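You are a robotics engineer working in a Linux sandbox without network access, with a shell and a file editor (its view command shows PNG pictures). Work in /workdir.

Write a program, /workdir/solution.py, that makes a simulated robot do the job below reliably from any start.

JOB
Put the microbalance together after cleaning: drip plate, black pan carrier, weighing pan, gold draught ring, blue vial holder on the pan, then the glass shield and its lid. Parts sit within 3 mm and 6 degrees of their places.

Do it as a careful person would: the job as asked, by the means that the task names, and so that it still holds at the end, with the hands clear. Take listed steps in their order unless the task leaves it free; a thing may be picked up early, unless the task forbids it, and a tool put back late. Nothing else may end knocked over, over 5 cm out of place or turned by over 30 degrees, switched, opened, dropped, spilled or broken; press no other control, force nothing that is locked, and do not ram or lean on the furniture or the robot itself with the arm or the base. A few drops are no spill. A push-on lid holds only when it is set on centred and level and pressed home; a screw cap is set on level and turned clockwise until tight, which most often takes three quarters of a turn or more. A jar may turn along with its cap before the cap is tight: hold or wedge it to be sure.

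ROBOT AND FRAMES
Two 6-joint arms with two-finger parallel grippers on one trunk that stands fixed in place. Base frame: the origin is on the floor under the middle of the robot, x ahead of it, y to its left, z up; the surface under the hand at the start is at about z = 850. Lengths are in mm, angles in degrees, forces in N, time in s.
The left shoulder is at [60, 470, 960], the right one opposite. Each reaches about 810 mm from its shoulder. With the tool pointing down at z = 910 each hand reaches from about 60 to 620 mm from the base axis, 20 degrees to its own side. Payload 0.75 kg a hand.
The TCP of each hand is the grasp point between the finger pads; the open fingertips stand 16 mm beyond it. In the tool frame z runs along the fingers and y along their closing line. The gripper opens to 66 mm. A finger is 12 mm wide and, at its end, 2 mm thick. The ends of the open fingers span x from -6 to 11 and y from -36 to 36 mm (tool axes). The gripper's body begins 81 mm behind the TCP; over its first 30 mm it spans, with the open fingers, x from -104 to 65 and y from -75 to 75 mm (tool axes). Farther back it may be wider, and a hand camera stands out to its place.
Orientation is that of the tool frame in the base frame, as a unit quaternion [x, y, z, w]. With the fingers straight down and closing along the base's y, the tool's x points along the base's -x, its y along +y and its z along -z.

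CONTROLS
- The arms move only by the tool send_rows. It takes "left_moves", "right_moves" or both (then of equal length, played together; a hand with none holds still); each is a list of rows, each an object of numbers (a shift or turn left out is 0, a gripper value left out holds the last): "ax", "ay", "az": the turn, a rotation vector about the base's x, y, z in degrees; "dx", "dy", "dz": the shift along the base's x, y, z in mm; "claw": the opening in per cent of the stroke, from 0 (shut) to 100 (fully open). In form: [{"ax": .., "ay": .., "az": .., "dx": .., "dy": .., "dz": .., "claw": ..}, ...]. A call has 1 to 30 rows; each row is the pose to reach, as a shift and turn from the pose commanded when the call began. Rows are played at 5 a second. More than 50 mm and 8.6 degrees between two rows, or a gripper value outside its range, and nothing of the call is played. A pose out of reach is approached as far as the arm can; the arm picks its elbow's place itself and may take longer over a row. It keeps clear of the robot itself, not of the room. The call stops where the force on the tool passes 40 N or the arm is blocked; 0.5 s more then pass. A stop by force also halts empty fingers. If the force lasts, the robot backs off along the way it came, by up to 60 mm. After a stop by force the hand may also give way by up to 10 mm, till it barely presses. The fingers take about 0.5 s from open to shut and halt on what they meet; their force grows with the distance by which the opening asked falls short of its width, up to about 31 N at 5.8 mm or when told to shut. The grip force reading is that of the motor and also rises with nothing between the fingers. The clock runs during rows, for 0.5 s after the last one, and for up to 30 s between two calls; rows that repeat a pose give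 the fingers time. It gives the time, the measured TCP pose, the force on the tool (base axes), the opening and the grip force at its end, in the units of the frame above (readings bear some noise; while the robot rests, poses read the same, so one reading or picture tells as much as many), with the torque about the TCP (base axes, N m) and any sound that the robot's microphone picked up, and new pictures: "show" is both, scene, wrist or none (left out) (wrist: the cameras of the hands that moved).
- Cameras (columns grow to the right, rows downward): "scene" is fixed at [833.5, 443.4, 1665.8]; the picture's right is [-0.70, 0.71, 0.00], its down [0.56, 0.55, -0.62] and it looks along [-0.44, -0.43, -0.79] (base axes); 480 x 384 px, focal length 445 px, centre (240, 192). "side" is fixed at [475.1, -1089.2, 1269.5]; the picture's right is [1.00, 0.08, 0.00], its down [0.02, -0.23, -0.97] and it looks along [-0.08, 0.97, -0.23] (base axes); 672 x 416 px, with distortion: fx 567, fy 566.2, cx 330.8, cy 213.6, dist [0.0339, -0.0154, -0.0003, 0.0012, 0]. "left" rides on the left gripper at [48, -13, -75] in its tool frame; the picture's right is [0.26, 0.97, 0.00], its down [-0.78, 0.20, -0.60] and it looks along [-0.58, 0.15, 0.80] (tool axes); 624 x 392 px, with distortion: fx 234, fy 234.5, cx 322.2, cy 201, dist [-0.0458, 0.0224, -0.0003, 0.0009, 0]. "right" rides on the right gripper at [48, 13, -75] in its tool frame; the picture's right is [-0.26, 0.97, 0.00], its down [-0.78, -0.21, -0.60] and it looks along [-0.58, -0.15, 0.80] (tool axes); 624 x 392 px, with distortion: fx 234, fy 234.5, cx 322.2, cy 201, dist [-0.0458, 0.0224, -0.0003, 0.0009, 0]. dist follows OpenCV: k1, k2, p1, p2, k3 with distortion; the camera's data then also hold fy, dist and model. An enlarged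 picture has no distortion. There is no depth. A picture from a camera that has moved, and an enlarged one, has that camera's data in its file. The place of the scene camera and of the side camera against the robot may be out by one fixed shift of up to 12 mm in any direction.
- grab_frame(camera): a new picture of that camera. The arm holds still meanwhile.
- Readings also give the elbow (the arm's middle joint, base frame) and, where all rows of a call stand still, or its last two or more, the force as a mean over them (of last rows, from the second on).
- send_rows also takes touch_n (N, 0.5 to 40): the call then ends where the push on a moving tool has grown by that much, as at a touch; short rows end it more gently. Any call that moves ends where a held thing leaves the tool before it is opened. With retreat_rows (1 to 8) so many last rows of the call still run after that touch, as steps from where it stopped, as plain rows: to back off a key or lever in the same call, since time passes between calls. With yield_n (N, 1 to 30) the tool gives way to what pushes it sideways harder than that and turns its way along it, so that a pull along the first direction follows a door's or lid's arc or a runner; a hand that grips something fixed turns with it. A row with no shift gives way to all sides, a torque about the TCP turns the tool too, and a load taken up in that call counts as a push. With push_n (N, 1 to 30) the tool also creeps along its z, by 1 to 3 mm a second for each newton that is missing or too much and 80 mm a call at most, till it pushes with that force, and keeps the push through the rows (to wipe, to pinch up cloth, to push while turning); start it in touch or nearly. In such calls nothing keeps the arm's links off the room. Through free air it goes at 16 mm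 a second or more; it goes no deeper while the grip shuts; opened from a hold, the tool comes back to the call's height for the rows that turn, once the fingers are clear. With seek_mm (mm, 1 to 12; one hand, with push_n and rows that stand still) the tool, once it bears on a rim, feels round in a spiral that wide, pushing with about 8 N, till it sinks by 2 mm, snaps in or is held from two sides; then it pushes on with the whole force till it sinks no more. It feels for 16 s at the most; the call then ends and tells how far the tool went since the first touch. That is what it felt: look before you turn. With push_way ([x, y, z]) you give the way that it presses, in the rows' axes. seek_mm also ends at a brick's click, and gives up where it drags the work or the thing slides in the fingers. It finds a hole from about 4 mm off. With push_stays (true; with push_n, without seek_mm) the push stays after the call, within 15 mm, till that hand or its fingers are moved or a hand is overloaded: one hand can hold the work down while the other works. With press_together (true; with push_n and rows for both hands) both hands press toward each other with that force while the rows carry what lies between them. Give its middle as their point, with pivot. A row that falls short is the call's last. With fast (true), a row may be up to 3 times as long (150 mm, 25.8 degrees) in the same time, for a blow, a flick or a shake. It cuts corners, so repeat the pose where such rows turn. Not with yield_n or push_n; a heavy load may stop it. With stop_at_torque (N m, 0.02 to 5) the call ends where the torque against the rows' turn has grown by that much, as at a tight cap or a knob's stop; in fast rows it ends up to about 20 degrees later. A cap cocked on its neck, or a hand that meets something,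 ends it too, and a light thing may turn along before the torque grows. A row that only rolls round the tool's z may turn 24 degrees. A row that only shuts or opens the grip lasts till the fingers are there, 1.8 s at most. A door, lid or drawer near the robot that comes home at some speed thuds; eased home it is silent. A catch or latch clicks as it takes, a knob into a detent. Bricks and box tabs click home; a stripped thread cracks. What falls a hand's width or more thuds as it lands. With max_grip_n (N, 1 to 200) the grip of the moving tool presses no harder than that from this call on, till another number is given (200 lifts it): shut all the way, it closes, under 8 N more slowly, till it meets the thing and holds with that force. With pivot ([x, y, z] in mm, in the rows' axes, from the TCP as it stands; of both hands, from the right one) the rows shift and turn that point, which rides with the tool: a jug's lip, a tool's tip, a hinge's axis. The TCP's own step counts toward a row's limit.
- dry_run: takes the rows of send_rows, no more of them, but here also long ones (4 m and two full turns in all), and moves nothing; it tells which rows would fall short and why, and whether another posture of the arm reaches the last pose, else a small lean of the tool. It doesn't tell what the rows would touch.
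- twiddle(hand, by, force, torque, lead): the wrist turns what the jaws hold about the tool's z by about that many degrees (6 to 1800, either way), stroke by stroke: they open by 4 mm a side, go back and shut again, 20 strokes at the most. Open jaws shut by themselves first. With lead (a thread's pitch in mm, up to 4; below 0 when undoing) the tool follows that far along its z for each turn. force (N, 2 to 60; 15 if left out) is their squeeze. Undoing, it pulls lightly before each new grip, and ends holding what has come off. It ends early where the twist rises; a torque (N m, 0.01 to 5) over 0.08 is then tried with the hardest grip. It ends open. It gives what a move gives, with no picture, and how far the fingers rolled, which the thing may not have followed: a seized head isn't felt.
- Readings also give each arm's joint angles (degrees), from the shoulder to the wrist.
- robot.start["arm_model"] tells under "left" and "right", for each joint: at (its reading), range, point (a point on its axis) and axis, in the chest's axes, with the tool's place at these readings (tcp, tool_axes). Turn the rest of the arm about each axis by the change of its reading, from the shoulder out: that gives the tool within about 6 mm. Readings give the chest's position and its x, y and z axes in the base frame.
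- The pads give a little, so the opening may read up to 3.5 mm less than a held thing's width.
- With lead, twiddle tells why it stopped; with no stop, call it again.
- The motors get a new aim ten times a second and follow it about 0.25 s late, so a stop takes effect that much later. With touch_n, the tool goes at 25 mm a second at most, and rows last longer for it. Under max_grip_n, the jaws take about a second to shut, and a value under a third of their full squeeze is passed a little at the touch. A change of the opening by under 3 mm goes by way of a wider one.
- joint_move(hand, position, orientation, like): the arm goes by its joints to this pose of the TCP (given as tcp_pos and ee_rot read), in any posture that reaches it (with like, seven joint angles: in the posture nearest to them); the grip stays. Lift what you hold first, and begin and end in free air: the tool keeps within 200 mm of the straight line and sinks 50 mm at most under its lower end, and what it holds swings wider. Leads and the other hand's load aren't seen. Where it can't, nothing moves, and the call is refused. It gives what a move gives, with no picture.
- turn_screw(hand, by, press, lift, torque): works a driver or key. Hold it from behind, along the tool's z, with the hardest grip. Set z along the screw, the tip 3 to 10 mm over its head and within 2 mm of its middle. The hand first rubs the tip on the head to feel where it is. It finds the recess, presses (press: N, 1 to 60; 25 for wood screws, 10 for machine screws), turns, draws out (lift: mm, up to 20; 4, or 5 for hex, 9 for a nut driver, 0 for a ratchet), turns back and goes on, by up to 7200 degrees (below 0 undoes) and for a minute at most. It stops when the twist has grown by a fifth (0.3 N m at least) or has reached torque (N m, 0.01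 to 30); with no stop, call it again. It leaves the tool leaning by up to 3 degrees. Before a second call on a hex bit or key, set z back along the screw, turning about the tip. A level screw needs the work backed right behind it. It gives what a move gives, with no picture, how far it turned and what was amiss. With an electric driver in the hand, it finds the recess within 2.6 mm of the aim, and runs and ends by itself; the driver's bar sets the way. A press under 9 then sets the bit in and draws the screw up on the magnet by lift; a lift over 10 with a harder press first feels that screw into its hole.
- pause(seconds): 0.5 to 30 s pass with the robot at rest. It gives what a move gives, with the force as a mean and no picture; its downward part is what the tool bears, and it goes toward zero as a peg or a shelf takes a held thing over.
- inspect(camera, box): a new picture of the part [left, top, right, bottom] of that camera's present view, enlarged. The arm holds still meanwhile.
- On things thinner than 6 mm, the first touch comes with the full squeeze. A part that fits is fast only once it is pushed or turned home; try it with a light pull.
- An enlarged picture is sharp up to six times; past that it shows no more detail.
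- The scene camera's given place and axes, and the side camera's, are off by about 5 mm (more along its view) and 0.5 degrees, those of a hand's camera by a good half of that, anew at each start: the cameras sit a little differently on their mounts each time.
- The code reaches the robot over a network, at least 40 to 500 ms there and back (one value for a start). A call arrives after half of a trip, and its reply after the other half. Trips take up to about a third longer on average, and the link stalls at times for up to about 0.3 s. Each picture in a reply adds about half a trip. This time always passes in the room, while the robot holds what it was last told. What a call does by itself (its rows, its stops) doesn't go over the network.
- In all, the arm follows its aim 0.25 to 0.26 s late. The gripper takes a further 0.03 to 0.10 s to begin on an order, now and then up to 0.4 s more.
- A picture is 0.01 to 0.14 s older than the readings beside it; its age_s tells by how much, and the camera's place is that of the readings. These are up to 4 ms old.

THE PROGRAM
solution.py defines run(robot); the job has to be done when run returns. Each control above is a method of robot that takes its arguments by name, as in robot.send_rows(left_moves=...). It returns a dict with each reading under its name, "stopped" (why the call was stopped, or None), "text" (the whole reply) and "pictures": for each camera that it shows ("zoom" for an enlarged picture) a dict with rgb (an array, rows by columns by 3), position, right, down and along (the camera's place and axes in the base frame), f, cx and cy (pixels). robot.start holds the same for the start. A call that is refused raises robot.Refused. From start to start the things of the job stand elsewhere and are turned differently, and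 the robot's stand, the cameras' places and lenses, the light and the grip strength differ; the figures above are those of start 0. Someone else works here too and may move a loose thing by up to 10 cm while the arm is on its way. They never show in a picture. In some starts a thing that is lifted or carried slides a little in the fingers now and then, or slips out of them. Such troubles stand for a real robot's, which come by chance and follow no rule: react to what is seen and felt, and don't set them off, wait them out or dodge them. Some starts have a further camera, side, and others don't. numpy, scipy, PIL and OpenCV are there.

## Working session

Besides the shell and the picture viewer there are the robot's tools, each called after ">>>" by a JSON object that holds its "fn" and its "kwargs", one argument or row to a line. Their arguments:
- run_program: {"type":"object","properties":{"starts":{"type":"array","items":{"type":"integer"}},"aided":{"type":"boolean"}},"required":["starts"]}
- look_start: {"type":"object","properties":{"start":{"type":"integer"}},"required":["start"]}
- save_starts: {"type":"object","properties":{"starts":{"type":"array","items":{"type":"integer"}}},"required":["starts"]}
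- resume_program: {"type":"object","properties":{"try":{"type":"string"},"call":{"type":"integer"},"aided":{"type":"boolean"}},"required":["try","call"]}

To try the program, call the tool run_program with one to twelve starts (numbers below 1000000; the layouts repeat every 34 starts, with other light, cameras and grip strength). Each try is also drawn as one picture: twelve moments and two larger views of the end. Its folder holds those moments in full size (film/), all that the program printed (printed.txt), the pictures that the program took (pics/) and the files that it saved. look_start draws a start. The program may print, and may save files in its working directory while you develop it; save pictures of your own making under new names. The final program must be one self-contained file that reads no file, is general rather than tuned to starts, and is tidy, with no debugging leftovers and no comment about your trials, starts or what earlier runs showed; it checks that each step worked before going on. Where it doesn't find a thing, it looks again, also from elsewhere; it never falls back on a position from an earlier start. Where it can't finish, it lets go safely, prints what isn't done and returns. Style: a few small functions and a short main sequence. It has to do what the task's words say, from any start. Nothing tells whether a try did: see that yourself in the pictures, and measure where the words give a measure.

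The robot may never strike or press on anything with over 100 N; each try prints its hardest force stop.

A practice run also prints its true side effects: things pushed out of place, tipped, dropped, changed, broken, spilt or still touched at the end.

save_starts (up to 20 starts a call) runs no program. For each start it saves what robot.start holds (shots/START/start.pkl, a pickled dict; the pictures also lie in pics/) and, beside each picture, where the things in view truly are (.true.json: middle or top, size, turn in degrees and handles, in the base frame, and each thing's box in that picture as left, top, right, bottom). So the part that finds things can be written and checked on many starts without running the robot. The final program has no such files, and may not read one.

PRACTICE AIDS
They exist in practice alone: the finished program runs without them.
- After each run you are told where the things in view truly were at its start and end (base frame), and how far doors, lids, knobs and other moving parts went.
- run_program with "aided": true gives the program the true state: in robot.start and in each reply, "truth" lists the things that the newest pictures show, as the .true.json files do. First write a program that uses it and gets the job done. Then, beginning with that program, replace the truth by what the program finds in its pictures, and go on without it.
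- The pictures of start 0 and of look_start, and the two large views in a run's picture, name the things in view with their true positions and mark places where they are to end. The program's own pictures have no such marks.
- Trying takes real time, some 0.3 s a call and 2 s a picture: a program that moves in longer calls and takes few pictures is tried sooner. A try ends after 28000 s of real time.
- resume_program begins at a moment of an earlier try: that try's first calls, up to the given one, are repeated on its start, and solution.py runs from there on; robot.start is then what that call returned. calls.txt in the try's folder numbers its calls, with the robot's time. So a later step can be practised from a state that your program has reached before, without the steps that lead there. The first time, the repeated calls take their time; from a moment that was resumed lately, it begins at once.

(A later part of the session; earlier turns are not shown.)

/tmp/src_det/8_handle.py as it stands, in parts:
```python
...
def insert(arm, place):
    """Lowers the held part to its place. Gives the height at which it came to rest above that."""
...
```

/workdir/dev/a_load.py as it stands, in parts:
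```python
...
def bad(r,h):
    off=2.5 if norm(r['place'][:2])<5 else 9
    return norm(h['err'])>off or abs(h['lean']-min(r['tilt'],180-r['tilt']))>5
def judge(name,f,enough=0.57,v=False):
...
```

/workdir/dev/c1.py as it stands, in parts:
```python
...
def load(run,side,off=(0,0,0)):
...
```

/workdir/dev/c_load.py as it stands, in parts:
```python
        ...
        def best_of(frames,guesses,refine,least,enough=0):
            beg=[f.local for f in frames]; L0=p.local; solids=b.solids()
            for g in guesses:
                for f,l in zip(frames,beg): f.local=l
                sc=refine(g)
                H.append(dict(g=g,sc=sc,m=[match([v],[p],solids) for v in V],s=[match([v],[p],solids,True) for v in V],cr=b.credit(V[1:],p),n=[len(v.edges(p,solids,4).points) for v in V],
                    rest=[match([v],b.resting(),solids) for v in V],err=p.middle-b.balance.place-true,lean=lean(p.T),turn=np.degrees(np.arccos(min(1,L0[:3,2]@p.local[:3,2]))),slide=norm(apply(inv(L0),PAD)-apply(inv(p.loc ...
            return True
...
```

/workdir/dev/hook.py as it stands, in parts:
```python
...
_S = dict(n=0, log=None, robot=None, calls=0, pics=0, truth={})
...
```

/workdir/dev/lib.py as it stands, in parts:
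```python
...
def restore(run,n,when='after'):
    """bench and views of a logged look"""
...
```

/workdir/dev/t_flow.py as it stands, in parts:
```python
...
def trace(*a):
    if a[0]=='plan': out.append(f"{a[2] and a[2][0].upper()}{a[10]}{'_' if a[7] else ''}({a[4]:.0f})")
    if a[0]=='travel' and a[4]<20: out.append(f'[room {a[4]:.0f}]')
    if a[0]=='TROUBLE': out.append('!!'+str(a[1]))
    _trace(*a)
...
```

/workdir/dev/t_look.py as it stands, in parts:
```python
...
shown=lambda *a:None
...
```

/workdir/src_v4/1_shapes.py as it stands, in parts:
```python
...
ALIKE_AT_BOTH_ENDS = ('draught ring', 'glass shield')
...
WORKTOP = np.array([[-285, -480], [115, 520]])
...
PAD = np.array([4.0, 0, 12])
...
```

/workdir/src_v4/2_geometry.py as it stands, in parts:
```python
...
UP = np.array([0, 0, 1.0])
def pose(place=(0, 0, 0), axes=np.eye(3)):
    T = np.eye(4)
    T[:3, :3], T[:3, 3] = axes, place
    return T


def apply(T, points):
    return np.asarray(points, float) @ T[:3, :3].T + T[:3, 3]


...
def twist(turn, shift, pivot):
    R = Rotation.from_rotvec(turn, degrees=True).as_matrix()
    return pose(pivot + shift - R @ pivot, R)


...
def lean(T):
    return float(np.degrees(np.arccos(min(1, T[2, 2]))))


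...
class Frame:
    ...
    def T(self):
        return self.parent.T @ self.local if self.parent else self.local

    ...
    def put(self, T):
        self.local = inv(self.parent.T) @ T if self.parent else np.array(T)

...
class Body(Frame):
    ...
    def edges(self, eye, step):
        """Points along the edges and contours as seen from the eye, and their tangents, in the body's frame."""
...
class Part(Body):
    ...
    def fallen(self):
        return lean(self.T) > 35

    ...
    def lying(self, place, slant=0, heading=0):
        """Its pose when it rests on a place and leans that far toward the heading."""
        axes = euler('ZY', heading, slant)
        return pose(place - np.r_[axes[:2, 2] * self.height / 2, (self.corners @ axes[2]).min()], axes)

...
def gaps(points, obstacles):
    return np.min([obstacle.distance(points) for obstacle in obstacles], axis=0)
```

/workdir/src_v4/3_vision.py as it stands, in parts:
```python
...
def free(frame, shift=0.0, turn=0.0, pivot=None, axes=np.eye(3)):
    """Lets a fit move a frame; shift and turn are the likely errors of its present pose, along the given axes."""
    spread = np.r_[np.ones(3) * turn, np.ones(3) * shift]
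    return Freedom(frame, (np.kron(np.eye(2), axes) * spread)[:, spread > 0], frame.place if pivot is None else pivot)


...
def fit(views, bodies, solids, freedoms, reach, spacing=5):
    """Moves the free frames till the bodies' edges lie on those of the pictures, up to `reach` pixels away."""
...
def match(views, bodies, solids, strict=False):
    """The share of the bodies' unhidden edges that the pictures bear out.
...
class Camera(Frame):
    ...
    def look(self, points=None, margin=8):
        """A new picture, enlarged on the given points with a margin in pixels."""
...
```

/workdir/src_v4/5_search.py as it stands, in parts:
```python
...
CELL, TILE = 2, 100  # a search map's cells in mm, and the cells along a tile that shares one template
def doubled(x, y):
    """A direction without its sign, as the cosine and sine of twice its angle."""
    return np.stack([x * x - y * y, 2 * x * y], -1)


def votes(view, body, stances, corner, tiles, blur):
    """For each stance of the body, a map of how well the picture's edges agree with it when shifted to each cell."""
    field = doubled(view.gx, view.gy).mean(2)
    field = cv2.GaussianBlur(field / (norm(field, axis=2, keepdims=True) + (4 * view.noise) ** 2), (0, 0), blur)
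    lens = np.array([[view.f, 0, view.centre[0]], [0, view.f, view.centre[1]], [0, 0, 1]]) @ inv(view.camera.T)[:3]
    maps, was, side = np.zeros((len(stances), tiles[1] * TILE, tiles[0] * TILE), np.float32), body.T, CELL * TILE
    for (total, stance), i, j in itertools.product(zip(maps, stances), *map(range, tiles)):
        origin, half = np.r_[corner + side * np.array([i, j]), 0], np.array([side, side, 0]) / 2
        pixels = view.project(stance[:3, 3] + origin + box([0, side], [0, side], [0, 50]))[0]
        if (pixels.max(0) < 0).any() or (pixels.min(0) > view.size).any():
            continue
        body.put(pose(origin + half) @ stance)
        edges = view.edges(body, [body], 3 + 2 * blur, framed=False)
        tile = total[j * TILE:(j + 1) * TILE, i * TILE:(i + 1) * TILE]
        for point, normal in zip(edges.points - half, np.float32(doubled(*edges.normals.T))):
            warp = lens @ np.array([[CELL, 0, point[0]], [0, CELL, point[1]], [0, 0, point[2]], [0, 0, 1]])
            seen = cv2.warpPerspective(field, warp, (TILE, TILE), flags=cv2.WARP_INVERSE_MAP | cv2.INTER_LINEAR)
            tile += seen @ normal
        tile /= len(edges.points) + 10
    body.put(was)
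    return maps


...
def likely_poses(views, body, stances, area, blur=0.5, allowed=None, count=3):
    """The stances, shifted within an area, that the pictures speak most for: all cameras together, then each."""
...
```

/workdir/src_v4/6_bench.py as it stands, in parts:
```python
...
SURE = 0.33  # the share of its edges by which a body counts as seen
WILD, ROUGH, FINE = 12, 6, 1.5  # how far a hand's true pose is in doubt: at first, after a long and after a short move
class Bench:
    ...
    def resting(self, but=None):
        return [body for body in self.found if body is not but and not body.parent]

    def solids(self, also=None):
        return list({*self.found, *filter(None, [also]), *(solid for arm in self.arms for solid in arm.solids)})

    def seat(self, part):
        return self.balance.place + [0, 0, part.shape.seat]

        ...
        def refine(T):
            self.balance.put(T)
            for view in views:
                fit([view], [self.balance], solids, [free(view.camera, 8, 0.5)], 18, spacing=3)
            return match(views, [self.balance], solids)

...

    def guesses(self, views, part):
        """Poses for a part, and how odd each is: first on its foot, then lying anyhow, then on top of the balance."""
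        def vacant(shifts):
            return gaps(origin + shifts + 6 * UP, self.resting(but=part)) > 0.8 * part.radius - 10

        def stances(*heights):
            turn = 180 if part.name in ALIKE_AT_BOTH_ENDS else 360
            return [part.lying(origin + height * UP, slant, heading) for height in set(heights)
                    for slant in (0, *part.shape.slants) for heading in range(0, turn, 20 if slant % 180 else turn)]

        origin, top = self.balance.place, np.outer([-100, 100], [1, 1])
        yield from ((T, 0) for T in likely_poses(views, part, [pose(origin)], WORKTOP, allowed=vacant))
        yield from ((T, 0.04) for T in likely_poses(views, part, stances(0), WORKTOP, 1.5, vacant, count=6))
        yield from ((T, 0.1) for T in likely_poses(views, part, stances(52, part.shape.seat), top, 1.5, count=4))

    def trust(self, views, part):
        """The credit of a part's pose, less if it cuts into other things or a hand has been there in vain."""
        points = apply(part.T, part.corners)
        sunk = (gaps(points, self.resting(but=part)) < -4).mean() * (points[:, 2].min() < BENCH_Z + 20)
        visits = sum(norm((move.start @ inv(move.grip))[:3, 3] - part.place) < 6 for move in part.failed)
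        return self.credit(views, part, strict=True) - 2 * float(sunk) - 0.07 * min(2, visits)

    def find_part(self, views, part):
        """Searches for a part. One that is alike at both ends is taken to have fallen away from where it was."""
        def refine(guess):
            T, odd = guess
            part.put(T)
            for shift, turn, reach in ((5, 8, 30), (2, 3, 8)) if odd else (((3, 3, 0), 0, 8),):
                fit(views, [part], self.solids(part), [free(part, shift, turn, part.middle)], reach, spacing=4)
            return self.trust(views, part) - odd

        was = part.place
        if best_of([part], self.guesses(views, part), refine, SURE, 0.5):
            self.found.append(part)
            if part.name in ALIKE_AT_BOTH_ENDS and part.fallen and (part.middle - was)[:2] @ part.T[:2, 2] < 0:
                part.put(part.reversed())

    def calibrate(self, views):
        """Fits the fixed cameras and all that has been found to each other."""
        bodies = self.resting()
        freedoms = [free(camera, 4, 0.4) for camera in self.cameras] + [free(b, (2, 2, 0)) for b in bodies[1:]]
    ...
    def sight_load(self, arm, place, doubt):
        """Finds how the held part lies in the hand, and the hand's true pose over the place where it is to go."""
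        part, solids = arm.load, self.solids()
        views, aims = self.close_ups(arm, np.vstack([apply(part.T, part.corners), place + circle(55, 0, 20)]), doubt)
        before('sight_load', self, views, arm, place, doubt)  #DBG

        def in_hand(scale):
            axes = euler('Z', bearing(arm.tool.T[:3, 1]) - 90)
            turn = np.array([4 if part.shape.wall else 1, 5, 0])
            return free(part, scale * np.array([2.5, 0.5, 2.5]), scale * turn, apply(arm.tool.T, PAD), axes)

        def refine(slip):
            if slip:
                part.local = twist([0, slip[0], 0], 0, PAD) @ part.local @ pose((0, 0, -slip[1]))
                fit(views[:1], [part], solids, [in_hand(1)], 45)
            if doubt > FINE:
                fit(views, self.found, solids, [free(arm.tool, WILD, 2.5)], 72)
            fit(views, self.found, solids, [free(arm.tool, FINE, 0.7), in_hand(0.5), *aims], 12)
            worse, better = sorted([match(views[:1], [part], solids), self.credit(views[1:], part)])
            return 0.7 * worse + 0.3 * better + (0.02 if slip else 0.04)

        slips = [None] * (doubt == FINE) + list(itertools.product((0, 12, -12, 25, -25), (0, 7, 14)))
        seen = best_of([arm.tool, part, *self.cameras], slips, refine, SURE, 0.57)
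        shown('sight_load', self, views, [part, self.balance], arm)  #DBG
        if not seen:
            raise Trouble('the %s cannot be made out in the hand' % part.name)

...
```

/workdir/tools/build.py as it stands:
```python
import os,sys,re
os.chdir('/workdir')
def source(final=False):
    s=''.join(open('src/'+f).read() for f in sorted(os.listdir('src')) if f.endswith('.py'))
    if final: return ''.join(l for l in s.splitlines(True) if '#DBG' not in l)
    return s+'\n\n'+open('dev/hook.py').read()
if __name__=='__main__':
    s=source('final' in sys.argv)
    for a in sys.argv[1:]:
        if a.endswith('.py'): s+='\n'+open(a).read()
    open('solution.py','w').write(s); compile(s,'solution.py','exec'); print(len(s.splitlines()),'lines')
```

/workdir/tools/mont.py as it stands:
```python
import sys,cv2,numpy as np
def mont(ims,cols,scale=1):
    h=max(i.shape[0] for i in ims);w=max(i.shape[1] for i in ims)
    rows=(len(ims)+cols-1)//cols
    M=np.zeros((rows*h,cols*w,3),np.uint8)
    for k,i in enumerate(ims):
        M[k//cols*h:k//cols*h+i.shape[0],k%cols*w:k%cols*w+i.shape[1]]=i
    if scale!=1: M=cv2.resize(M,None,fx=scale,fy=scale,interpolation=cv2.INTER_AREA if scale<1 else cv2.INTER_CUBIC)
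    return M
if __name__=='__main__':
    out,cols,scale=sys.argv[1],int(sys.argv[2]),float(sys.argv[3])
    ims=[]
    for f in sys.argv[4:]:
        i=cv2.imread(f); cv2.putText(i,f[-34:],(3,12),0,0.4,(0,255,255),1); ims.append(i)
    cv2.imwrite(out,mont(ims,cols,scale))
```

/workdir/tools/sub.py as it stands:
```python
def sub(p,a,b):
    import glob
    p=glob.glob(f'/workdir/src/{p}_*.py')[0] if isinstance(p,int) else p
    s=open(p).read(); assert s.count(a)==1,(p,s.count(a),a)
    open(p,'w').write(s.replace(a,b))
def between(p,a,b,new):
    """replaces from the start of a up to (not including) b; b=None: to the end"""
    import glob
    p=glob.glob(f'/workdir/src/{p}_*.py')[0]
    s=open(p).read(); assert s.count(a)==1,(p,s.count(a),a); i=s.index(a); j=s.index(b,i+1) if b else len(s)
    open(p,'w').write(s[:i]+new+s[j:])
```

View /workdir/view/a.png

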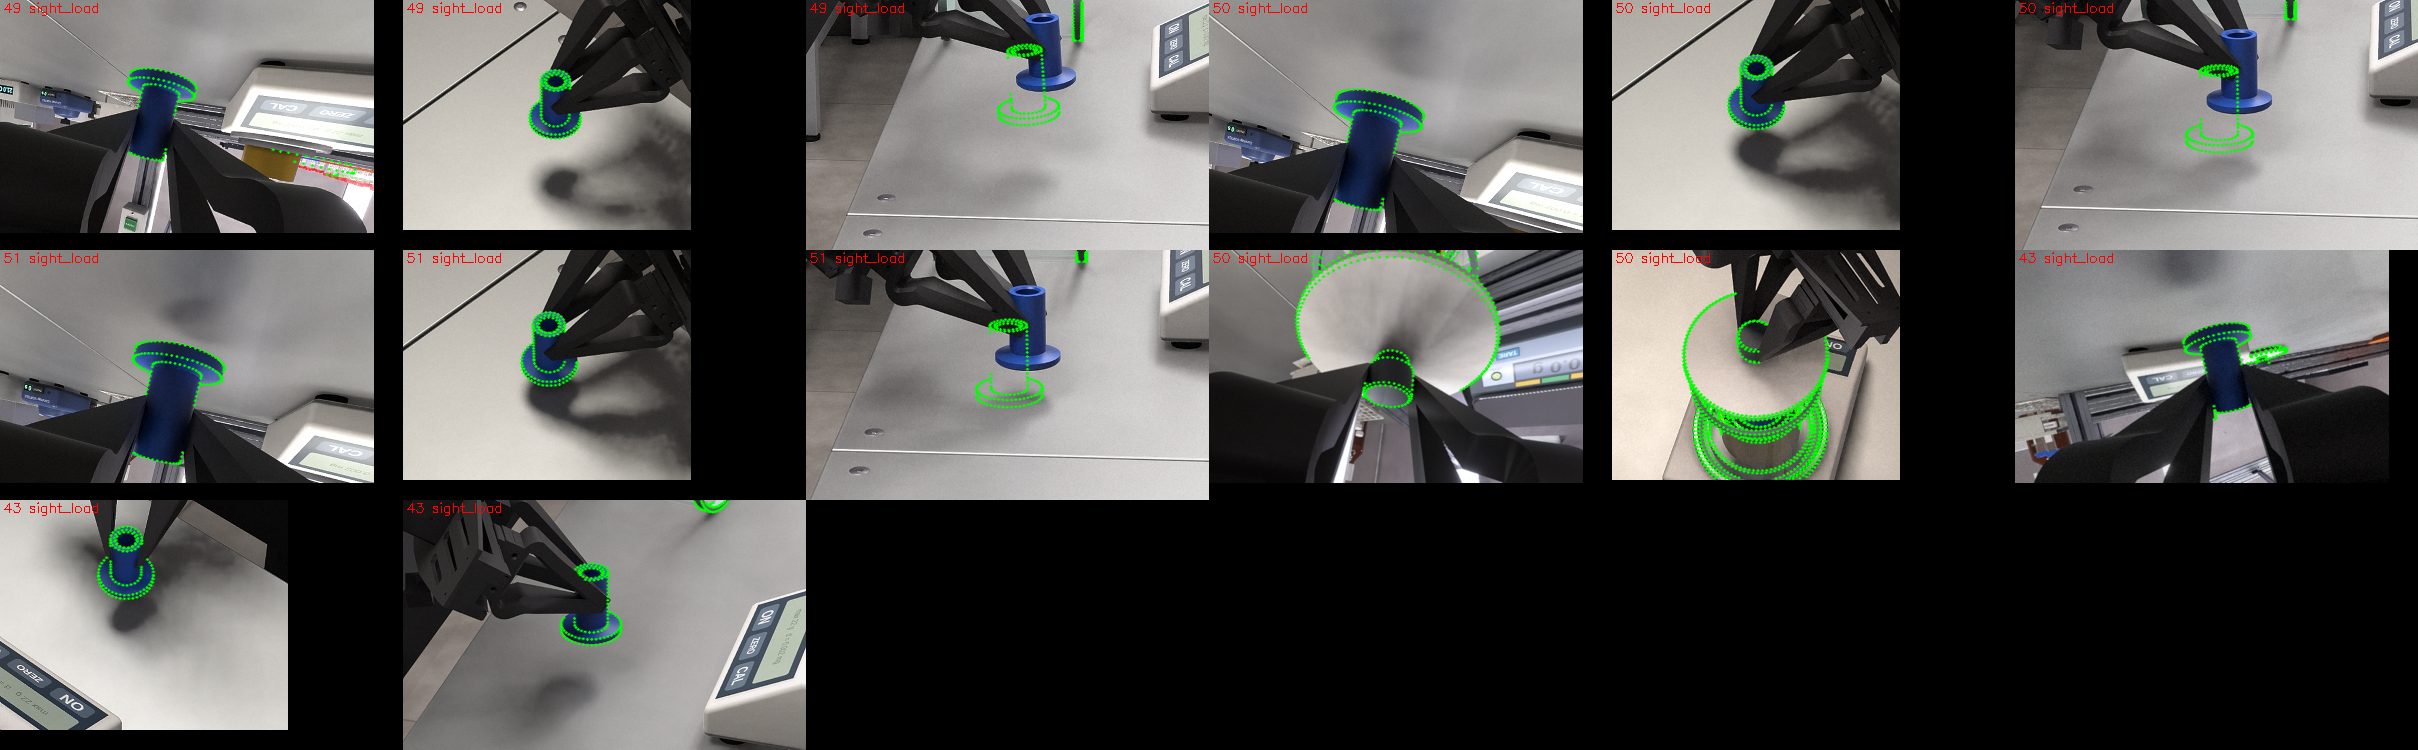

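```bash
cd /workdir; export OMP_NUM_THREADS=1 OPENBLAS_NUM_THREADS=1; python - <<'EOF'
import pickle,numpy as np
np.set_printoptions(suppress=True,precision=2,linewidth=200)
R=pickle.load(open('/tmp/cl0.pkl','rb'))+pickle.load(open('/tmp/cl1.pkl','rb'))
for r in R:
    if (r['run'],r['n'],r['noside']) in (('017_start67',50,1),('016_start22',43,1),('016_start0',49,0)):
        print(r['run'],r['n'],r['tilt'])
        for h in r['H']: print('  ',h['g'],'%.2f'%h['sc'],np.array(h['m']),h['n'],np.array(h['rest']),h['err'],'lean %.0f turn %.0f slide %.0f'%(h['lean'],h['turn'],h['slide']))
EOF
grep "look50 " runs/017_start67/trace.txt | cut -c1-300
```

```text
017_start67 50 1
   (0, 0) 0.55 [0.52 0.56] [465, 450] [0.59 0.57] [1.08 0.06 2.91] lean 1 turn 0 slide 0
   (0, 7) 0.55 [0.52 0.56] [465, 450] [0.58 0.57] [1.08 0.06 2.9 ] lean 1 turn 0 slide 0
   (0, 14) 0.25 [0.1  0.54] [407, 464] [0.09 0.57] [1.5  0.23 3.86] lean 1 turn 1 slide 14
   (12, 0) 0.55 [0.52 0.56] [465, 451] [0.59 0.57] [1.09 0.07 2.92] lean 1 turn 0 slide 0
   (12, 7) 0.55 [0.52 0.56] [465, 450] [0.58 0.57] [1.09 0.07 2.92] lean 1 turn 0 slide 0
   (12, 14) 0.27 [0.13 0.53] [432, 485] [0.06 0.57] [1.53 0.24 3.9 ] lean 1 turn 9 slide 12
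   (-12, 0) 0.55 [0.52 0.56] [466, 450] [0.59 0.57] [1.08 0.06 2.92] lean 1 turn 0 slide 0
   (-12, 7) 0.53 [0.51 0.53] [466, 446] [0.38 0.57] [1.55 0.23 4.29] lean 1 turn 0 slide 0
   (-12, 14) 0.18 [0.07 0.39] [393, 460] [0.01 0.56] [-3.76 -1.98 -8.32] lean 6 turn 9 slide 15
   (25, 0) 0.14 [0.08 0.2 ] [560, 395] [0.06 0.52] [-0.04  2.08  4.91] lean 31 turn 30 slide 4
   (25, 7) 0.20 [0.14 0.25] [497, 434] [0.22 0.56] [-0.97  0.63  0.05] lean 14 turn 16 slide 6
   (25, 14) 0.13 [0.05 0.24] [495, 392] [0.08 0.53] [-5.02  0.46 -6.58] lean 26 turn 27 slide 13
   (-25, 0) 0.21 [0.19 0.21] [425, 459] [0.43 0.55] [ 3.5  -2.59  3.18] lean 18 turn 19 slide 1
   (-25, 7) 0.17 [0.11 0.23] [403, 483] [0.11 0.56] [ 8.01  1.99 -5.1 ] lean 23 turn 24 slide 8
   (-25, 14) 0.15 [0.1  0.19] [395, 489] [0.08 0.55] [ -0.37  -1.89 -18.03] lean 26 turn 26 slide 13
016_start0 49 4
   (0, 0) 0.51 [0.48 0.64 0.04] [174, 214, 254] [0.57 0.   0.87] [-10.88 -10.97 -17.23] lean 3 turn 1 slide 1
   (0, 7) 0.39 [0.32 0.63 0.03] [175, 216, 250] [0.55 0.   0.87] [-10.86 -10.93 -17.18] lean 3 turn 4 slide 4
   (0, 14) 0.16 [0.06 0.44 0.02] [230, 191, 228] [0.55 0.   0.86] [-18.22 -18.9  -28.97] lean 2 turn 0 slide 15
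   (12, 0) 0.31 [0.28 0.38 0.03] [179, 210, 256] [0.31 0.   0.86] [-12.85 -15.13 -23.2 ] lean 3 turn 6 slide 1
   (12, 7) 0.19 [0.15 0.29 0.05] [187, 204, 251] [0.57 0.   0.86] [-18.11 -13.56 -23.38] lean 11 turn 12 slide 8
   (12, 14) 0.10 [0.04 0.21 0.03] [192, 185, 230] [0.54 0.   0.86] [-15.6  -20.21 -30.34] lean 10 turn 11 slide 14
   (-12, 0) 0.46 [0.41 0.64 0.03] [174, 215, 253] [0.45 0.   0.86] [-10.54 -10.63 -16.86] lean 4 turn 6 slide 1
   (-12, 7) 0.47 [0.43 0.64 0.02] [176, 216, 255] [0.42 0.   0.87] [-6.48 -6.13 -9.79] lean 4 turn 5 slide 1
   (-12, 14) 0.13 [0.07 0.25 0.04] [238, 192, 222] [0.61 0.   0.87] [-16.11 -13.02 -22.96] lean 13 turn 11 slide 14
   (25, 0) 0.18 [0.24 0.15 0.06] [175, 185, 254] [0.53 0.   0.86] [-25.03 -23.4  -16.62] lean 29 turn 31 slide 2
   (25, 7) 0.13 [0.17 0.09 0.06] [182, 197, 263] [0.53 0.   0.86] [-21.92 -25.44 -18.48] lean 19 turn 20 slide 5
   (25, 14) 0.11 [0.06 0.18 0.07] [147, 179, 230] [0.54 0.   0.86] [-20.79 -10.4  -22.49] lean 21 turn 25 slide 14
   (-25, 0) 0.18 [0.23 0.14 0.05] [255, 193, 227] [0.52 0.   0.86] [-23.36 -18.1  -11.7 ] lean 22 turn 18 slide 3
   (-25, 7) 0.13 [0.09 0.17 0.06] [236, 185, 214] [0.37 0.   0.87] [-12.39 -23.33 -28.73] lean 26 turn 25 slide 6
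   (-25, 14) 0.13 [0.1  0.17 0.05] [233, 188, 219] [0.44 0.   0.86] [-12.22 -22.92 -28.68] lean 26 turn 25 slide 11
016_start22 43 0
   (0, 0) 0.20 [0.4  0.08] [174, 233] [0.44 0.  ] [10.27  8.16 -1.36] lean 0 turn 1 slide 1
   (0, 7) 0.17 [0.3  0.08] [174, 239] [0.22 0.  ] [ 6.41 12.35 -4.54] lean 3 turn 2 slide 4
   (0, 14) 0.11 [0.08 0.13] [229, 234] [0.38 0.  ] [ 11.49  13.62 -16.86] lean 0 turn 1 slide 14
   (12, 0) 0.20 [0.39 0.09] [177, 230] [0.42 0.  ] [ 7.75 12.54 -1.97] lean 3 turn 2 slide 1
   (12, 7) 0.17 [0.16 0.15] [180, 235] [0.41 0.  ] [ 14.98  13.45 -12.12] lean 12 turn 11 slide 8
   (12, 14) 0.12 [0.07 0.15] [188, 232] [0.37 0.  ] [ 13.07  14.   -17.25] lean 12 turn 11 slide 14
   (-12, 0) 0.20 [0.39 0.08] [175, 234] [0.22 0.  ] [ 7.86 13.64 -2.07] lean 4 turn 3 slide 1
   (-12, 7) 0.17 [0.28 0.09] [187, 230] [0.41 0.  ] [16.02 11.35 -6.6 ] lean 5 turn 6 slide 3
   (-12, 14) 0.11 [0.07 0.12] [239, 232] [0.22 0.  ] [ 11.56  20.79 -15.83] lean 11 turn 11 slide 14
   (25, 0) 0.17 [0.22 0.11] [164, 245] [0.41 0.  ] [14.26 16.63 -3.11] lean 22 turn 21 slide 3
   (25, 7) 0.16 [0.2  0.12] [174, 240] [0.42 0.  ] [11.78 14.91 -8.37] lean 20 turn 19 slide 5
   (25, 14) 0.10 [0.08 0.09] [146, 230] [0.4 0. ] [  8.48  12.   -16.46] lean 25 turn 25 slide 14
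   (-25, 0) 0.23 [0.21 0.21] [235, 235] [0.46 0.  ] [7.83 3.51 2.44] lean 18 turn 20 slide 2
   (-25, 7) 0.10 [0.07 0.1 ] [233, 228] [0.44 0.  ] [ 9.24 11.63 -4.8 ] lean 25 turn 26 slide 5
   (-25, 14) 0.09 [0.05 0.11] [225, 231] [0.3 0. ] [ 11.33  22.3  -10.33] lean 26 turn 27 slide 12
[267] look50 sight_load lid:0.52,0.56 balance:0.41,0.65 bias [ 2.2 -0.1 -1.6] [-2.3  0.3  3. ] part [  6.3   2.  187.4] lean 1.0 pad [-0.1 -0.2 22.9] tilt 30.1 roll -0.4 TRUE [  5.3   1.9 184.5] 1
```

```bash
cd /workdir; cat > /tmp/a.py <<'EOF'
exec(open('dev/a_load.py').read().split("if __name__")[0])
def pooled(h): return sum(m*(n+5) for m,n in zip(h['m'],h['n']))/(sum(h['n'])+5)
def margin(f):
    M=[]
    for r in R:
        g=[f(r,h) for h in r['H'] if not bad(r,h)]; b=[f(r,h) for h in r['H'] if bad(r,h) and (norm(h['err'])>4 or h['turn']>8)]
        if g and b: M.append((max(g)-max(b),max(g),max(b)))
    M=np.array(M); return np.percentile(M[:,0],[0,2,5,20]),np.percentile(M[:,1],[0,2,5,20,50]),np.percentile(M[:,2],[100,98,95,80])
pen=lambda h:.006*h['turn']+.003*h['slide']
F={'now':lambda r,h:h['sc'],
 'pooled':lambda r,h:pooled(h)-pen(h),
 'mean':lambda r,h:(pooled(h)+h['m'][0])/2-pen(h),
 'min':lambda r,h:min(pooled(h),h['m'][0])-pen(h),
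 'pooled+min':lambda r,h:(pooled(h)+min(pooled(h),h['m'][0]))/2-pen(h),
}
for k,f in F.items(): print(k,*margin(f)); judge(k,f,0.55,v=k in('pooled','pooled+min'))
EOF
python /tmp/a.py
```

```text
now [-0.15  0.01  0.15  0.23] [0.14 0.28 0.42 0.49 0.55] [0.44 0.35 0.32 0.27]
now wrong 2 none 5 impossible 9 of 203
pooled [0.13 0.25 0.28 0.33] [0.38 0.42 0.45 0.5  0.54] [0.35 0.27 0.24 0.19]
   017_start44 51 holder 1 1.5 WRONG None 0.47 m[0.47 0.  ] n[347, 0] e2.7 t0 s0 | (-12, 0) 0.46 m[0.47 0.14] n[355, 2] e1.2 t0 s2
pooled wrong 1 none 0 impossible 9 of 203
mean [0.13 0.22 0.25 0.32] [0.38 0.4  0.41 0.47 0.52] [0.33 0.25 0.24 0.19]
mean wrong 2 none 0 impossible 9 of 203
min [0.13 0.17 0.21 0.31] [0.32 0.34 0.36 0.44 0.51] [0.33 0.24 0.22 0.16]
min wrong 2 none 2 impossible 9 of 203
pooled+min [0.13 0.23 0.25 0.32] [0.38 0.4  0.4  0.47 0.52] [0.33 0.25 0.22 0.18]
   017_start44 51 holder 1 1.5 WRONG None 0.47 m[0.47 0.  ] n[347, 0] e2.7 t0 s0 | (-12, 0) 0.46 m[0.47 0.14] n[355, 2] e1.2 t0 s2
   013_start25 32 ring 0 1.5 WRONG (12, 0) 0.45 m[0.74 0.42 0.26] n[612, 488, 412] e2.7 t6 s6 | (-12, 0) 0.40 m[0.26 0.78 0.79] n[648, 479, 392] e0.5 t1 s0
pooled+min wrong 2 none 0 impossible 9 of 203
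```

```bash
cd /workdir; cat tools/sub.py; python - <<'EOF'
import sys; sys.path.insert(0,'/workdir/tools')
from sub import *
between(6,"        def refine(slip):","        shown('sight_load'",'''        def refine(guess):
            slip, from_afar = guess
            if slip:
                part.local = twist([0, slip[0], 0], 0, PAD) @ part.local @ pose((0, 0, -slip[1]))
                fit(views[:1], [part], solids, [in_hand(1)], 45)
            if from_afar:
                fit(views[1:], [part], solids, [free(arm.tool, 2 * WILD)], 120)
            if doubt > FINE:
                fit(views, self.found, solids, [free(arm.tool, WILD, 2.5)], 24 if from_afar else 72)
            fit(views, self.found, solids, [free(arm.tool, FINE, 0.7), in_hand(0.5), *aims], 12)
            return match(views, [part], solids) - 0.004 * norm(apply(part.local, part.corners) - held, axis=1).mean()

        slips = [None] * (doubt == FINE) + list(itertools.product((0, 15, -15), (0, 7, 14)))
        guesses = itertools.product(slips, (False, True) if doubt > FINE else (False,))
        seen = best_of([arm.tool, part, *self.cameras], guesses, refine, SURE, 0.5)
''')
sub(6,"        part, solids = arm.load, self.solids()\n","        part, solids, held = arm.load, self.solids(), apply(arm.load.local, arm.load.corners)\n")
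EOF
sed -n '/def sight_load/,/def check_home/p' src/6_bench.py; export OMP_NUM_THREADS=1 OPENBLAS_NUM_THREADS=1; python dev/t_look.py 6 016_start0/49 016_start22/43 017_start63/48 017_start63/52 016_start26/42 013_start25/31;  python dev/t_look.py 1.5 017_start44/32 017_start44/45 017_start44/51 013_start25/32
```

```text
def sub(p,a,b):
    import glob
    p=glob.glob(f'/workdir/src/{p}_*.py')[0] if isinstance(p,int) else p
    s=open(p).read(); assert s.count(a)==1,(p,s.count(a),a)
    open(p,'w').write(s.replace(a,b))
def between(p,a,b,new):
    """replaces from the start of a up to (not including) b; b=None: to the end"""
    import glob
    p=glob.glob(f'/workdir/src/{p}_*.py')[0]
    s=open(p).read(); assert s.count(a)==1,(p,s.count(a),a); i=s.index(a); j=s.index(b,i+1) if b else len(s)
    open(p,'w').write(s[:i]+new+s[j:])
    def sight_load(self, arm, place, doubt):
        """Finds how the held part lies in the hand, and the hand's true pose over the place where it is to go."""
        part, solids, held = arm.load, self.solids(), apply(arm.load.local, arm.load.corners)
        views, aims = self.close_ups(arm, np.vstack([apply(part.T, part.corners), place + circle(55, 0, 20)]), doubt)
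        before('sight_load', self, views, arm, place, doubt)  #DBG

        def in_hand(scale):
            axes = euler('Z', bearing(arm.tool.T[:3, 1]) - 90)
            turn = np.array([4 if part.shape.wall else 1, 5, 0])
            return free(part, scale * np.array([2.5, 0.5, 2.5]), scale * turn, apply(arm.tool.T, PAD), axes)

        def refine(guess):
            slip, from_afar = guess
            if slip:
                part.local = twist([0, slip[0], 0], 0, PAD) @ part.local @ pose((0, 0, -slip[1]))
                fit(views[:1], [part], solids, [in_hand(1)], 45)
            if from_afar:
                fit(views[1:], [part], solids, [free(arm.tool, 2 * WILD)], 120)
            if doubt > FINE:
                fit(views, self.found, solids, [free(arm.tool, WILD, 2.5)], 24 if from_afar else 72)
            fit(views, self.found, solids, [free(arm.tool, FINE, 0.7), in_hand(0.5), *aims], 12)
            return match(views, [part], solids) - 0.004 * norm(apply(part.local, part.corners) - held, axis=1).mean()

        slips = [None] * (doubt == FINE) + list(itertools.product((0, 15, -15), (0, 7, 14)))
        guesses = itertools.product(slips, (False, True) if doubt > FINE else (False,))
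        seen = best_of([arm.tool, part, *self.cameras], guesses, refine, SURE, 0.5)
        shown('sight_load', self, views, [part, self.balance], arm)  #DBG
        if not seen:
            raise Trouble('the %s cannot be made out in the hand' % part.name)

    def check_home(self, arm, part):
016_start0/49 | d6 0.49x18 moved 36 err 1.1 10s
016_start22/43 | d6 0.54x1 moved 18 err 0.6 1s
017_start63/48 | d6 0.41x18 moved 7 err 1.1 11s
017_start63/52 | d6 0.39x18 moved 7 err 1.7 12s
016_start26/42 | d6 0.54x1 moved 13 err 0.3 2s
013_start25/31 | d6 0.66x5 moved 5 err 1.0 9s
017_start44/32 | d1.5 0.64x1 moved 0 err 0.8 0s
017_start44/45 | d1.5 0.53x1 moved 0 err 1.1 0s
017_start44/51 | d1.5 0.47x10 moved 2 err 2.7 4s
013_start25/32 | d1.5 0.56x1 moved 1 err 0.5 1s
```

```bash
cd /workdir; python - <<'EOF'
import sys; sys.path.insert(0,'/workdir/tools')
from sub import *
sub(6,"[free(arm.tool, WILD, 2.5)], 24 if from_afar else 72)","[free(arm.tool, WILD, 2.5)], 72)")
EOF
cat > dev/t_loads.py <<'EOF'
exec(open('/workdir/dev/lib.py').read())
cv2.setNumThreads(1)
# repeats all logged sight_load looks of some runs: t_loads.py part/of runs...
import io,re
shown=lambda *a:None
k,of=map(int,sys.argv[1].split('/')); jobs=[]; E=[]
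for r in sys.argv[2:]:
    for d in sorted(glob.glob(f'runs/{r}*')):
        jobs+=[(os.path.basename(d),int(m.group(1))) for m in re.finditer(r'look(\d+) sight_load',open(d+'/trace.txt').read())]
for run,n in jobs[k::of]:
    b,V,st=restore(run,n); p=[a.load for a in b.arms if a.load][0]
    if p.name not in st['truth']: continue
    tb=st['truth']['microbalance']['centre']; true=st['truth'][p.name]['centre']-np.array([tb[0]+28,tb[1],850])
    old=norm(p.middle-b.balance.place-true)
    b,V,st=restore(run,n,'before'); args=st['before']['args']; arm=[x for x in b.arms if x.side==args[0]][0]; _S['log']=io.StringIO()
    b.close_ups=lambda *a:(V,[free(c,turn=0.02) for c in b.cameras]); t=time.process_time(); fail=''
    try: b.sight_load(arm,args[-1],args[1])
    except Trouble: fail='FAIL'
    new=norm(p.middle-b.balance.place-true); sc=[float(l.split()[-1]) for l in _S['log'].getvalue().splitlines()]
    E.append((old,new,max(sc),len(sc),time.process_time()-t))
    if fail or new>old+0.7 or old>new+0.7 or max(sc)<0.4: print(run,n,p.name,args[1],fail,'old %.1f new %.1f sc %.2f x%d'%E[-1][:4],flush=True)
print(len(E),np.percentile(E,[5,50,90,98],axis=0).T.round(2).tolist())
EOF
export OMP_NUM_THREADS=1 OPENBLAS_NUM_THREADS=1; for k in 0 1; do python dev/t_loads.py $k/2 017 016 > /tmp/tl$k.log 2>&1 & done; wait; cat /tmp/tl0.log /tmp/tl1.log
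```

```text
017_start44 45 vial holder 1.5  old 5.7 new 1.1 sc 0.53 x1
017_start44 51 vial holder 1.5  old 16.4 new 2.6 sc 0.47 x10
017_start49 36 vial holder 6  old 2.2 new 0.5 sc 0.51 x13
017_start63 48 vial holder 6  old 7.1 new 1.1 sc 0.41 x18
017_start67 51 shield lid 1.5  old 3.2 new 2.0 sc 0.61 x1
016_start0 50 vial holder 1.5  old 23.9 new 22.9 sc 0.37 x10
201 [[0.23, 0.61, 1.41, 6.29], [0.23, 0.6, 1.31, 2.56], [0.49, 0.63, 0.73, 0.78], [1.0, 1.0, 1.0, 18.0], [0.21, 0.51, 1.95, 15.41]]
017_start44 52 vial holder 1.5 FAIL old 21.0 new 21.0 sc 0.21 x10
017_start63 52 vial holder 6  old 1.7 new 1.7 sc 0.39 x18
016_start0 49 vial holder 6  old 22.8 new 1.0 sc 0.58 x2
016_start0 51 vial holder 1.5  old 22.4 new 22.4 sc 0.39 x10
200 [[0.23, 0.58, 1.33, 3.15], [0.23, 0.58, 1.27, 2.9], [0.46, 0.63, 0.74, 0.77], [1.0, 1.0, 1.0, 18.0], [0.22, 0.51, 2.05, 18.47]]
```

```bash
cd /workdir; export OMP_NUM_THREADS=1 OPENBLAS_NUM_THREADS=1; python dev/t_search.py 0/1 1 > /tmp/s1.log 2>&1 & sleep 45; python dev/t_search.py 0/1 2 > /tmp/s2.log 2>&1; wait; paste -d'|' /tmp/s1.log <(cut -d' ' -f5- /tmp/s2.log)
```

```text
Still running in the background as job /tmp/bash_jobs.1000/c5af4a255753 (pid 7899).
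```

```bash
python -c "
import pickle; print(len(pickle.load(open('/tmp/fallen.pkl','rb'))))"; paste -d'|' /tmp/s1.log <(cut -d' ' -f5- /tmp/s2.log)
```

```text
37
014_start0 7 vial holder OK 1.1 lean 102 104 best 0.48 at 3 of 13 9s|OK 1.2 lean 103 104 best 0.53 at 7 of 8 17s
014_start0 57 vial holder OK 1.9 lean 101 102 best 0.49 at 3 of 13 9s|OK 0.7 lean 103 102 best 0.5 at 7 of 32 26s
014_start0 72 vial holder OK 2.5 lean 102 102 best 0.47 at 3 of 13 9s|OK 0.9 lean 102 102 best 0.5 at 7 of 34 27s
014_start17 5 pan carrier OK 2.1 lean 58 58 best 0.56 at 5 of 6 12s|OK 0.6 lean 58 58 best 0.56 at 7 of 8 29s
014_start17 9 vial holder OK 1.5 lean 102 104 best 0.55 at 3 of 4 7s|OK 1.2 lean 104 104 best 0.5 at 7 of 31 27s
014_start17 12 draught ring OK 0.5 lean 90 90 best 0.6 at 3 of 4 7s|OK 0.4 lean 90 90 best 0.62 at 8 of 9 17s
014_start17 52 draught ring OK 1.0 lean 0 180 best 0.71 at 0 of 1 1s|OK 1.0 lean 0 180 best 0.7 at 0 of 1 3s
014_start17 59 draught ring OK 7.3 lean 5 180 best 0.47 at 9 of 11 10s|OK 0.6 lean 0 180 best 0.55 at 24 of 25 24s
014_start17 62 vial holder OK 3.3 lean 102 104 best 0.56 at 3 of 4 7s|OK 1.7 lean 103 104 best 0.51 at 6 of 7 17s
014_start2 5 pan carrier OK 1.3 lean 59 58 best 0.6 at 7 of 8 12s|OK 0.7 lean 58 58 best 0.59 at 11 of 12 30s
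014_start2 9 vial holder NONE 1.2 lean 102 102 best 0.17 at 0 of 13 9s|OK 1.3 lean 102 102 best 0.49 at 8 of 34 27s
014_start2 50 vial holder OK 0.4 lean 102 102 best 0.48 at 3 of 13 9s|OK 0.9 lean 103 102 best 0.58 at 5 of 6 17s
014_start21 5 pan carrier WRONG 130.0 lean 0 58 best 0.44 at 0 of 12 13s|OK 0.9 lean 60 58 best 0.5 at 6 of 7 23s
014_start21 8 vial holder OK 1.7 lean 101 102 best 0.53 at 3 of 4 6s|OK 0.5 lean 102 102 best 0.52 at 8 of 9 14s
014_start26 5 pan carrier OK 3.3 lean 53 58 best 0.74 at 3 of 4 10s|OK 0.7 lean 58 58 best 0.63 at 8 of 9 26s
014_start26 9 vial holder OK 3.1 lean 103 104 best 0.51 at 4 of 5 6s|OK 1.6 lean 104 104 best 0.56 at 8 of 9 15s
014_start26 12 draught ring OK 5.8 lean 89 90 best 0.63 at 3 of 4 5s|OK 0.6 lean 90 90 best 0.61 at 7 of 8 15s
014_start26 62 vial holder OK 3.1 lean 106 104 best 0.46 at 3 of 13 8s|OK 0.6 lean 103 104 best 0.56 at 7 of 8 15s
014_start26 86 vial holder OK 2.1 lean 106 104 best 0.44 at 3 of 13 8s|OK 0.9 lean 103 104 best 0.5 at 6 of 7 15s
014_start26 95 vial holder OK 3.0 lean 106 104 best 0.46 at 3 of 13 8s|OK 1.1 lean 105 104 best 0.51 at 5 of 6 15s
014_start3 7 vial holder OK 0.7 lean 103 102 best 0.41 at 4 of 12 8s|OK 0.7 lean 102 102 best 0.45 at 7 of 32 24s
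014_start3 11 draught ring OK 2.7 lean 88 90 best 0.51 at 4 of 5 6s|OK 0.7 lean 90 90 best 0.53 at 6 of 7 16s
014_start3 41 draught ring OK 1.1 lean 0 180 best 0.52 at 0 of 1 1s|OK 1.0 lean 0 180 best 0.69 at 0 of 1 2s
014_start3 48 draught ring OK 5.4 lean 5 180 best 0.42 at 9 of 11 7s|OK 0.4 lean 0 180 best 0.54 at 22 of 23 24s
016_start0 5 glass shield OK 0.8 lean 90 90 best 0.54 at 3 of 4 17s|OK 0.8 lean 90 90 best 0.57 at 7 of 8 43s
016_start0 8 vial holder OK 2.2 lean 100 104 best 0.5 at 6 of 7 7s|OK 0.9 lean 104 104 best 0.49 at 7 of 33 26s
016_start0 65 glass shield OK 1.2 lean 0 180 best 0.64 at 0 of 1 2s|
016_start0 72 glass shield OK 1.1 lean 0 180 best 0.42 at 9 of 13 21s|
016_start17 5 glass shield WRONG 301.2 lean 4 90 best 0.33 at 9 of 13 23s|
016_start22 5 glass shield OK 1.6 lean 90 90 best 0.59 at 3 of 4 18s|
016_start22 9 vial holder NONE 1.1 lean 103 104 best 0.28 at 3 of 13 10s|
016_start22 59 glass shield OK 1.0 lean 0 180 best 0.69 at 0 of 1 2s|
016_start22 66 glass shield OK 2.6 lean 0 180 best 0.43 at 9 of 13 22s|
016_start26 5 glass shield OK 2.1 lean 90 90 best 0.57 at 3 of 4 14s|
016_start3 5 glass shield OK 1.7 lean 90 90 best 0.56 at 3 of 4 13s|
016_start5 5 glass shield OK 1.3 lean 90 90 best 0.6 at 3 of 4 19s|
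017_start46 22 weighing pan WRONG 330.1 lean 172 90 best 0.34 at 10 of 13 11s|
32 of 37|
```

```bash
cd /workdir; cp -r src /tmp/src_a; python - <<'EOF'
import sys; sys.path.insert(0,'/workdir/tools')
from sub import *
between(5,"        tile = total[","    body.put(was)",'''        normals, sums = np.float32(doubled(*edges.normals.T)), np.zeros((2, TILE, TILE), np.float32)
        kinds = (normals @ normals.sum(0) > 0).astype(int)  # the prevailing direction and across it: both must agree
        for point, normal, kind in zip(edges.points - half, normals, kinds):
            warp = lens @ np.array([[CELL, 0, point[0]], [0, CELL, point[1]], [0, 0, point[2]], [0, 0, 1]])
            seen = cv2.warpPerspective(field, warp, (TILE, TILE), flags=cv2.WARP_INVERSE_MAP | cv2.INTER_LINEAR)
            sums[kind] += seen @ normal / ((kinds == kind).sum() + 5)
        total[j * TILE:(j + 1) * TILE, i * TILE:(i + 1) * TILE] = (sums.min(0) + sums.mean(0)) / 2
''')
between(6,"    def guesses(self, views, part):","    def trust(",'''    def guesses(self, views, part, area):
        """Poses for a part, and how odd each is: on its seat, on its foot, lying anyhow, on top of the balance."""
        def vacant(shifts):
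            return gaps(origin + shifts + 6 * UP, self.resting(but=part)) > 0.8 * part.radius - 10

        def stances(*heights):
            turn = 180 if part.name in ALIKE_AT_BOTH_ENDS else 360
            return [part.lying(origin + height * UP, slant, heading) for height in set(heights)
                    for slant in (0, *part.shape.slants) for heading in range(0, turn, 20 if slant % 180 else turn)]

        origin, top = self.balance.place, np.outer([-100, 100], [1, 1])
        if part.failed:
            yield pose(self.seat(part)), 0
        yield from ((T, 0) for T in likely_poses(views, part, [pose(origin)], area, allowed=vacant))
        yield from ((T, 0.04) for T in likely_poses(views, part, stances(0), area, 1.5, vacant, count=6))
        yield from ((T, 0.1) for T in likely_poses(views, part, stances(52, part.shape.seat), top, 1.5, count=4))

''')
sub(6,"def find_part(self, views, part):","def find_part(self, views, part, area=WORKTOP):")
sub(6,"self.guesses(views, part), refine","self.guesses(views, part, area), refine")
sub(6,"            return self.trust(views, part) - odd\n","            return self.trust(views, part) - odd - 0.1 * (lean(part.T) > 150)  # a plain foot shows few edges to miss\n")
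EOF
export OMP_NUM_THREADS=1 OPENBLAS_NUM_THREADS=1; pkill -f t_search; for k in 0 1; do python dev/t_search.py $k/2 1 > /tmp/s1$k.log 2>&1 & done; wait; cat /tmp/s10.log /tmp/s11.log | sort
```

```text
014_start0 57 vial holder OK 1.9 lean 102 102 best 0.48 at 3 of 13 11s
014_start0 7 vial holder OK 1.1 lean 102 104 best 0.48 at 3 of 13 10s
014_start0 72 vial holder OK 2.5 lean 103 102 best 0.46 at 3 of 13 11s
014_start17 12 draught ring OK 0.4 lean 90 90 best 0.6 at 3 of 4 8s
014_start17 5 pan carrier OK 2.5 lean 53 58 best 0.45 at 4 of 12 18s
014_start17 52 draught ring OK 1.0 lean 0 180 best 0.71 at 0 of 1 1s
014_start17 59 draught ring OK 7.3 lean 5 180 best 0.47 at 9 of 11 11s
014_start17 62 vial holder OK 2.0 lean 102 104 best 0.55 at 3 of 4 8s
014_start17 9 vial holder OK 1.5 lean 102 104 best 0.56 at 3 of 4 8s
014_start2 5 pan carrier OK 1.3 lean 58 58 best 0.61 at 3 of 4 13s
014_start2 50 vial holder OK 0.4 lean 102 102 best 0.48 at 3 of 13 10s
014_start2 9 vial holder OK 0.3 lean 99 102 best 0.45 at 3 of 13 10s
014_start21 5 pan carrier WRONG 130.7 lean 0 58 best 0.44 at 0 of 12 15s
014_start21 8 vial holder OK 1.7 lean 101 102 best 0.53 at 3 of 4 7s
014_start26 12 draught ring OK 5.8 lean 89 90 best 0.63 at 3 of 4 6s
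014_start26 5 pan carrier OK 3.4 lean 52 58 best 0.71 at 3 of 4 11s
014_start26 62 vial holder OK 3.3 lean 98 104 best 0.49 at 7 of 13 9s
014_start26 86 vial holder OK 2.5 lean 103 104 best 0.47 at 3 of 13 9s
014_start26 9 vial holder OK 3.2 lean 103 104 best 0.52 at 4 of 5 7s
014_start26 95 vial holder OK 3.3 lean 99 104 best 0.47 at 4 of 13 9s
014_start3 11 draught ring OK 2.6 lean 88 90 best 0.51 at 3 of 4 6s
014_start3 41 draught ring OK 1.1 lean 0 180 best 0.52 at 0 of 1 1s
014_start3 48 draught ring OK 5.5 lean 5 180 best 0.42 at 9 of 11 8s
014_start3 7 vial holder OK 0.7 lean 103 102 best 0.4 at 3 of 13 9s
016_start0 5 glass shield OK 0.8 lean 90 90 best 0.54 at 3 of 4 19s
016_start0 65 glass shield OK 1.2 lean 0 180 best 0.64 at 0 of 1 3s
016_start0 72 glass shield OK 1.1 lean 0 180 best 0.42 at 9 of 13 24s
016_start0 8 vial holder OK 1.7 lean 100 104 best 0.5 at 3 of 4 8s
016_start17 5 glass shield WRONG 301.1 lean 4 90 best 0.33 at 9 of 13 25s
016_start22 5 glass shield OK 1.5 lean 90 90 best 0.59 at 3 of 4 21s
016_start22 59 glass shield OK 1.0 lean 0 180 best 0.7 at 0 of 1 3s
016_start22 66 glass shield OK 2.7 lean 0 180 best 0.44 at 9 of 13 25s
016_start22 9 vial holder OK 1.3 lean 111 104 best 0.35 at 4 of 13 11s
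016_start26 5 glass shield OK 2.1 lean 90 90 best 0.57 at 3 of 4 17s
016_start3 5 glass shield OK 1.7 lean 90 90 best 0.56 at 3 of 4 16s
016_start5 5 glass shield OK 1.3 lean 90 90 best 0.6 at 3 of 4 22s
017_start46 22 weighing pan OK 2.3 lean 91 90 best 0.37 at 6 of 13 13s
17 of 19
18 of 18
```

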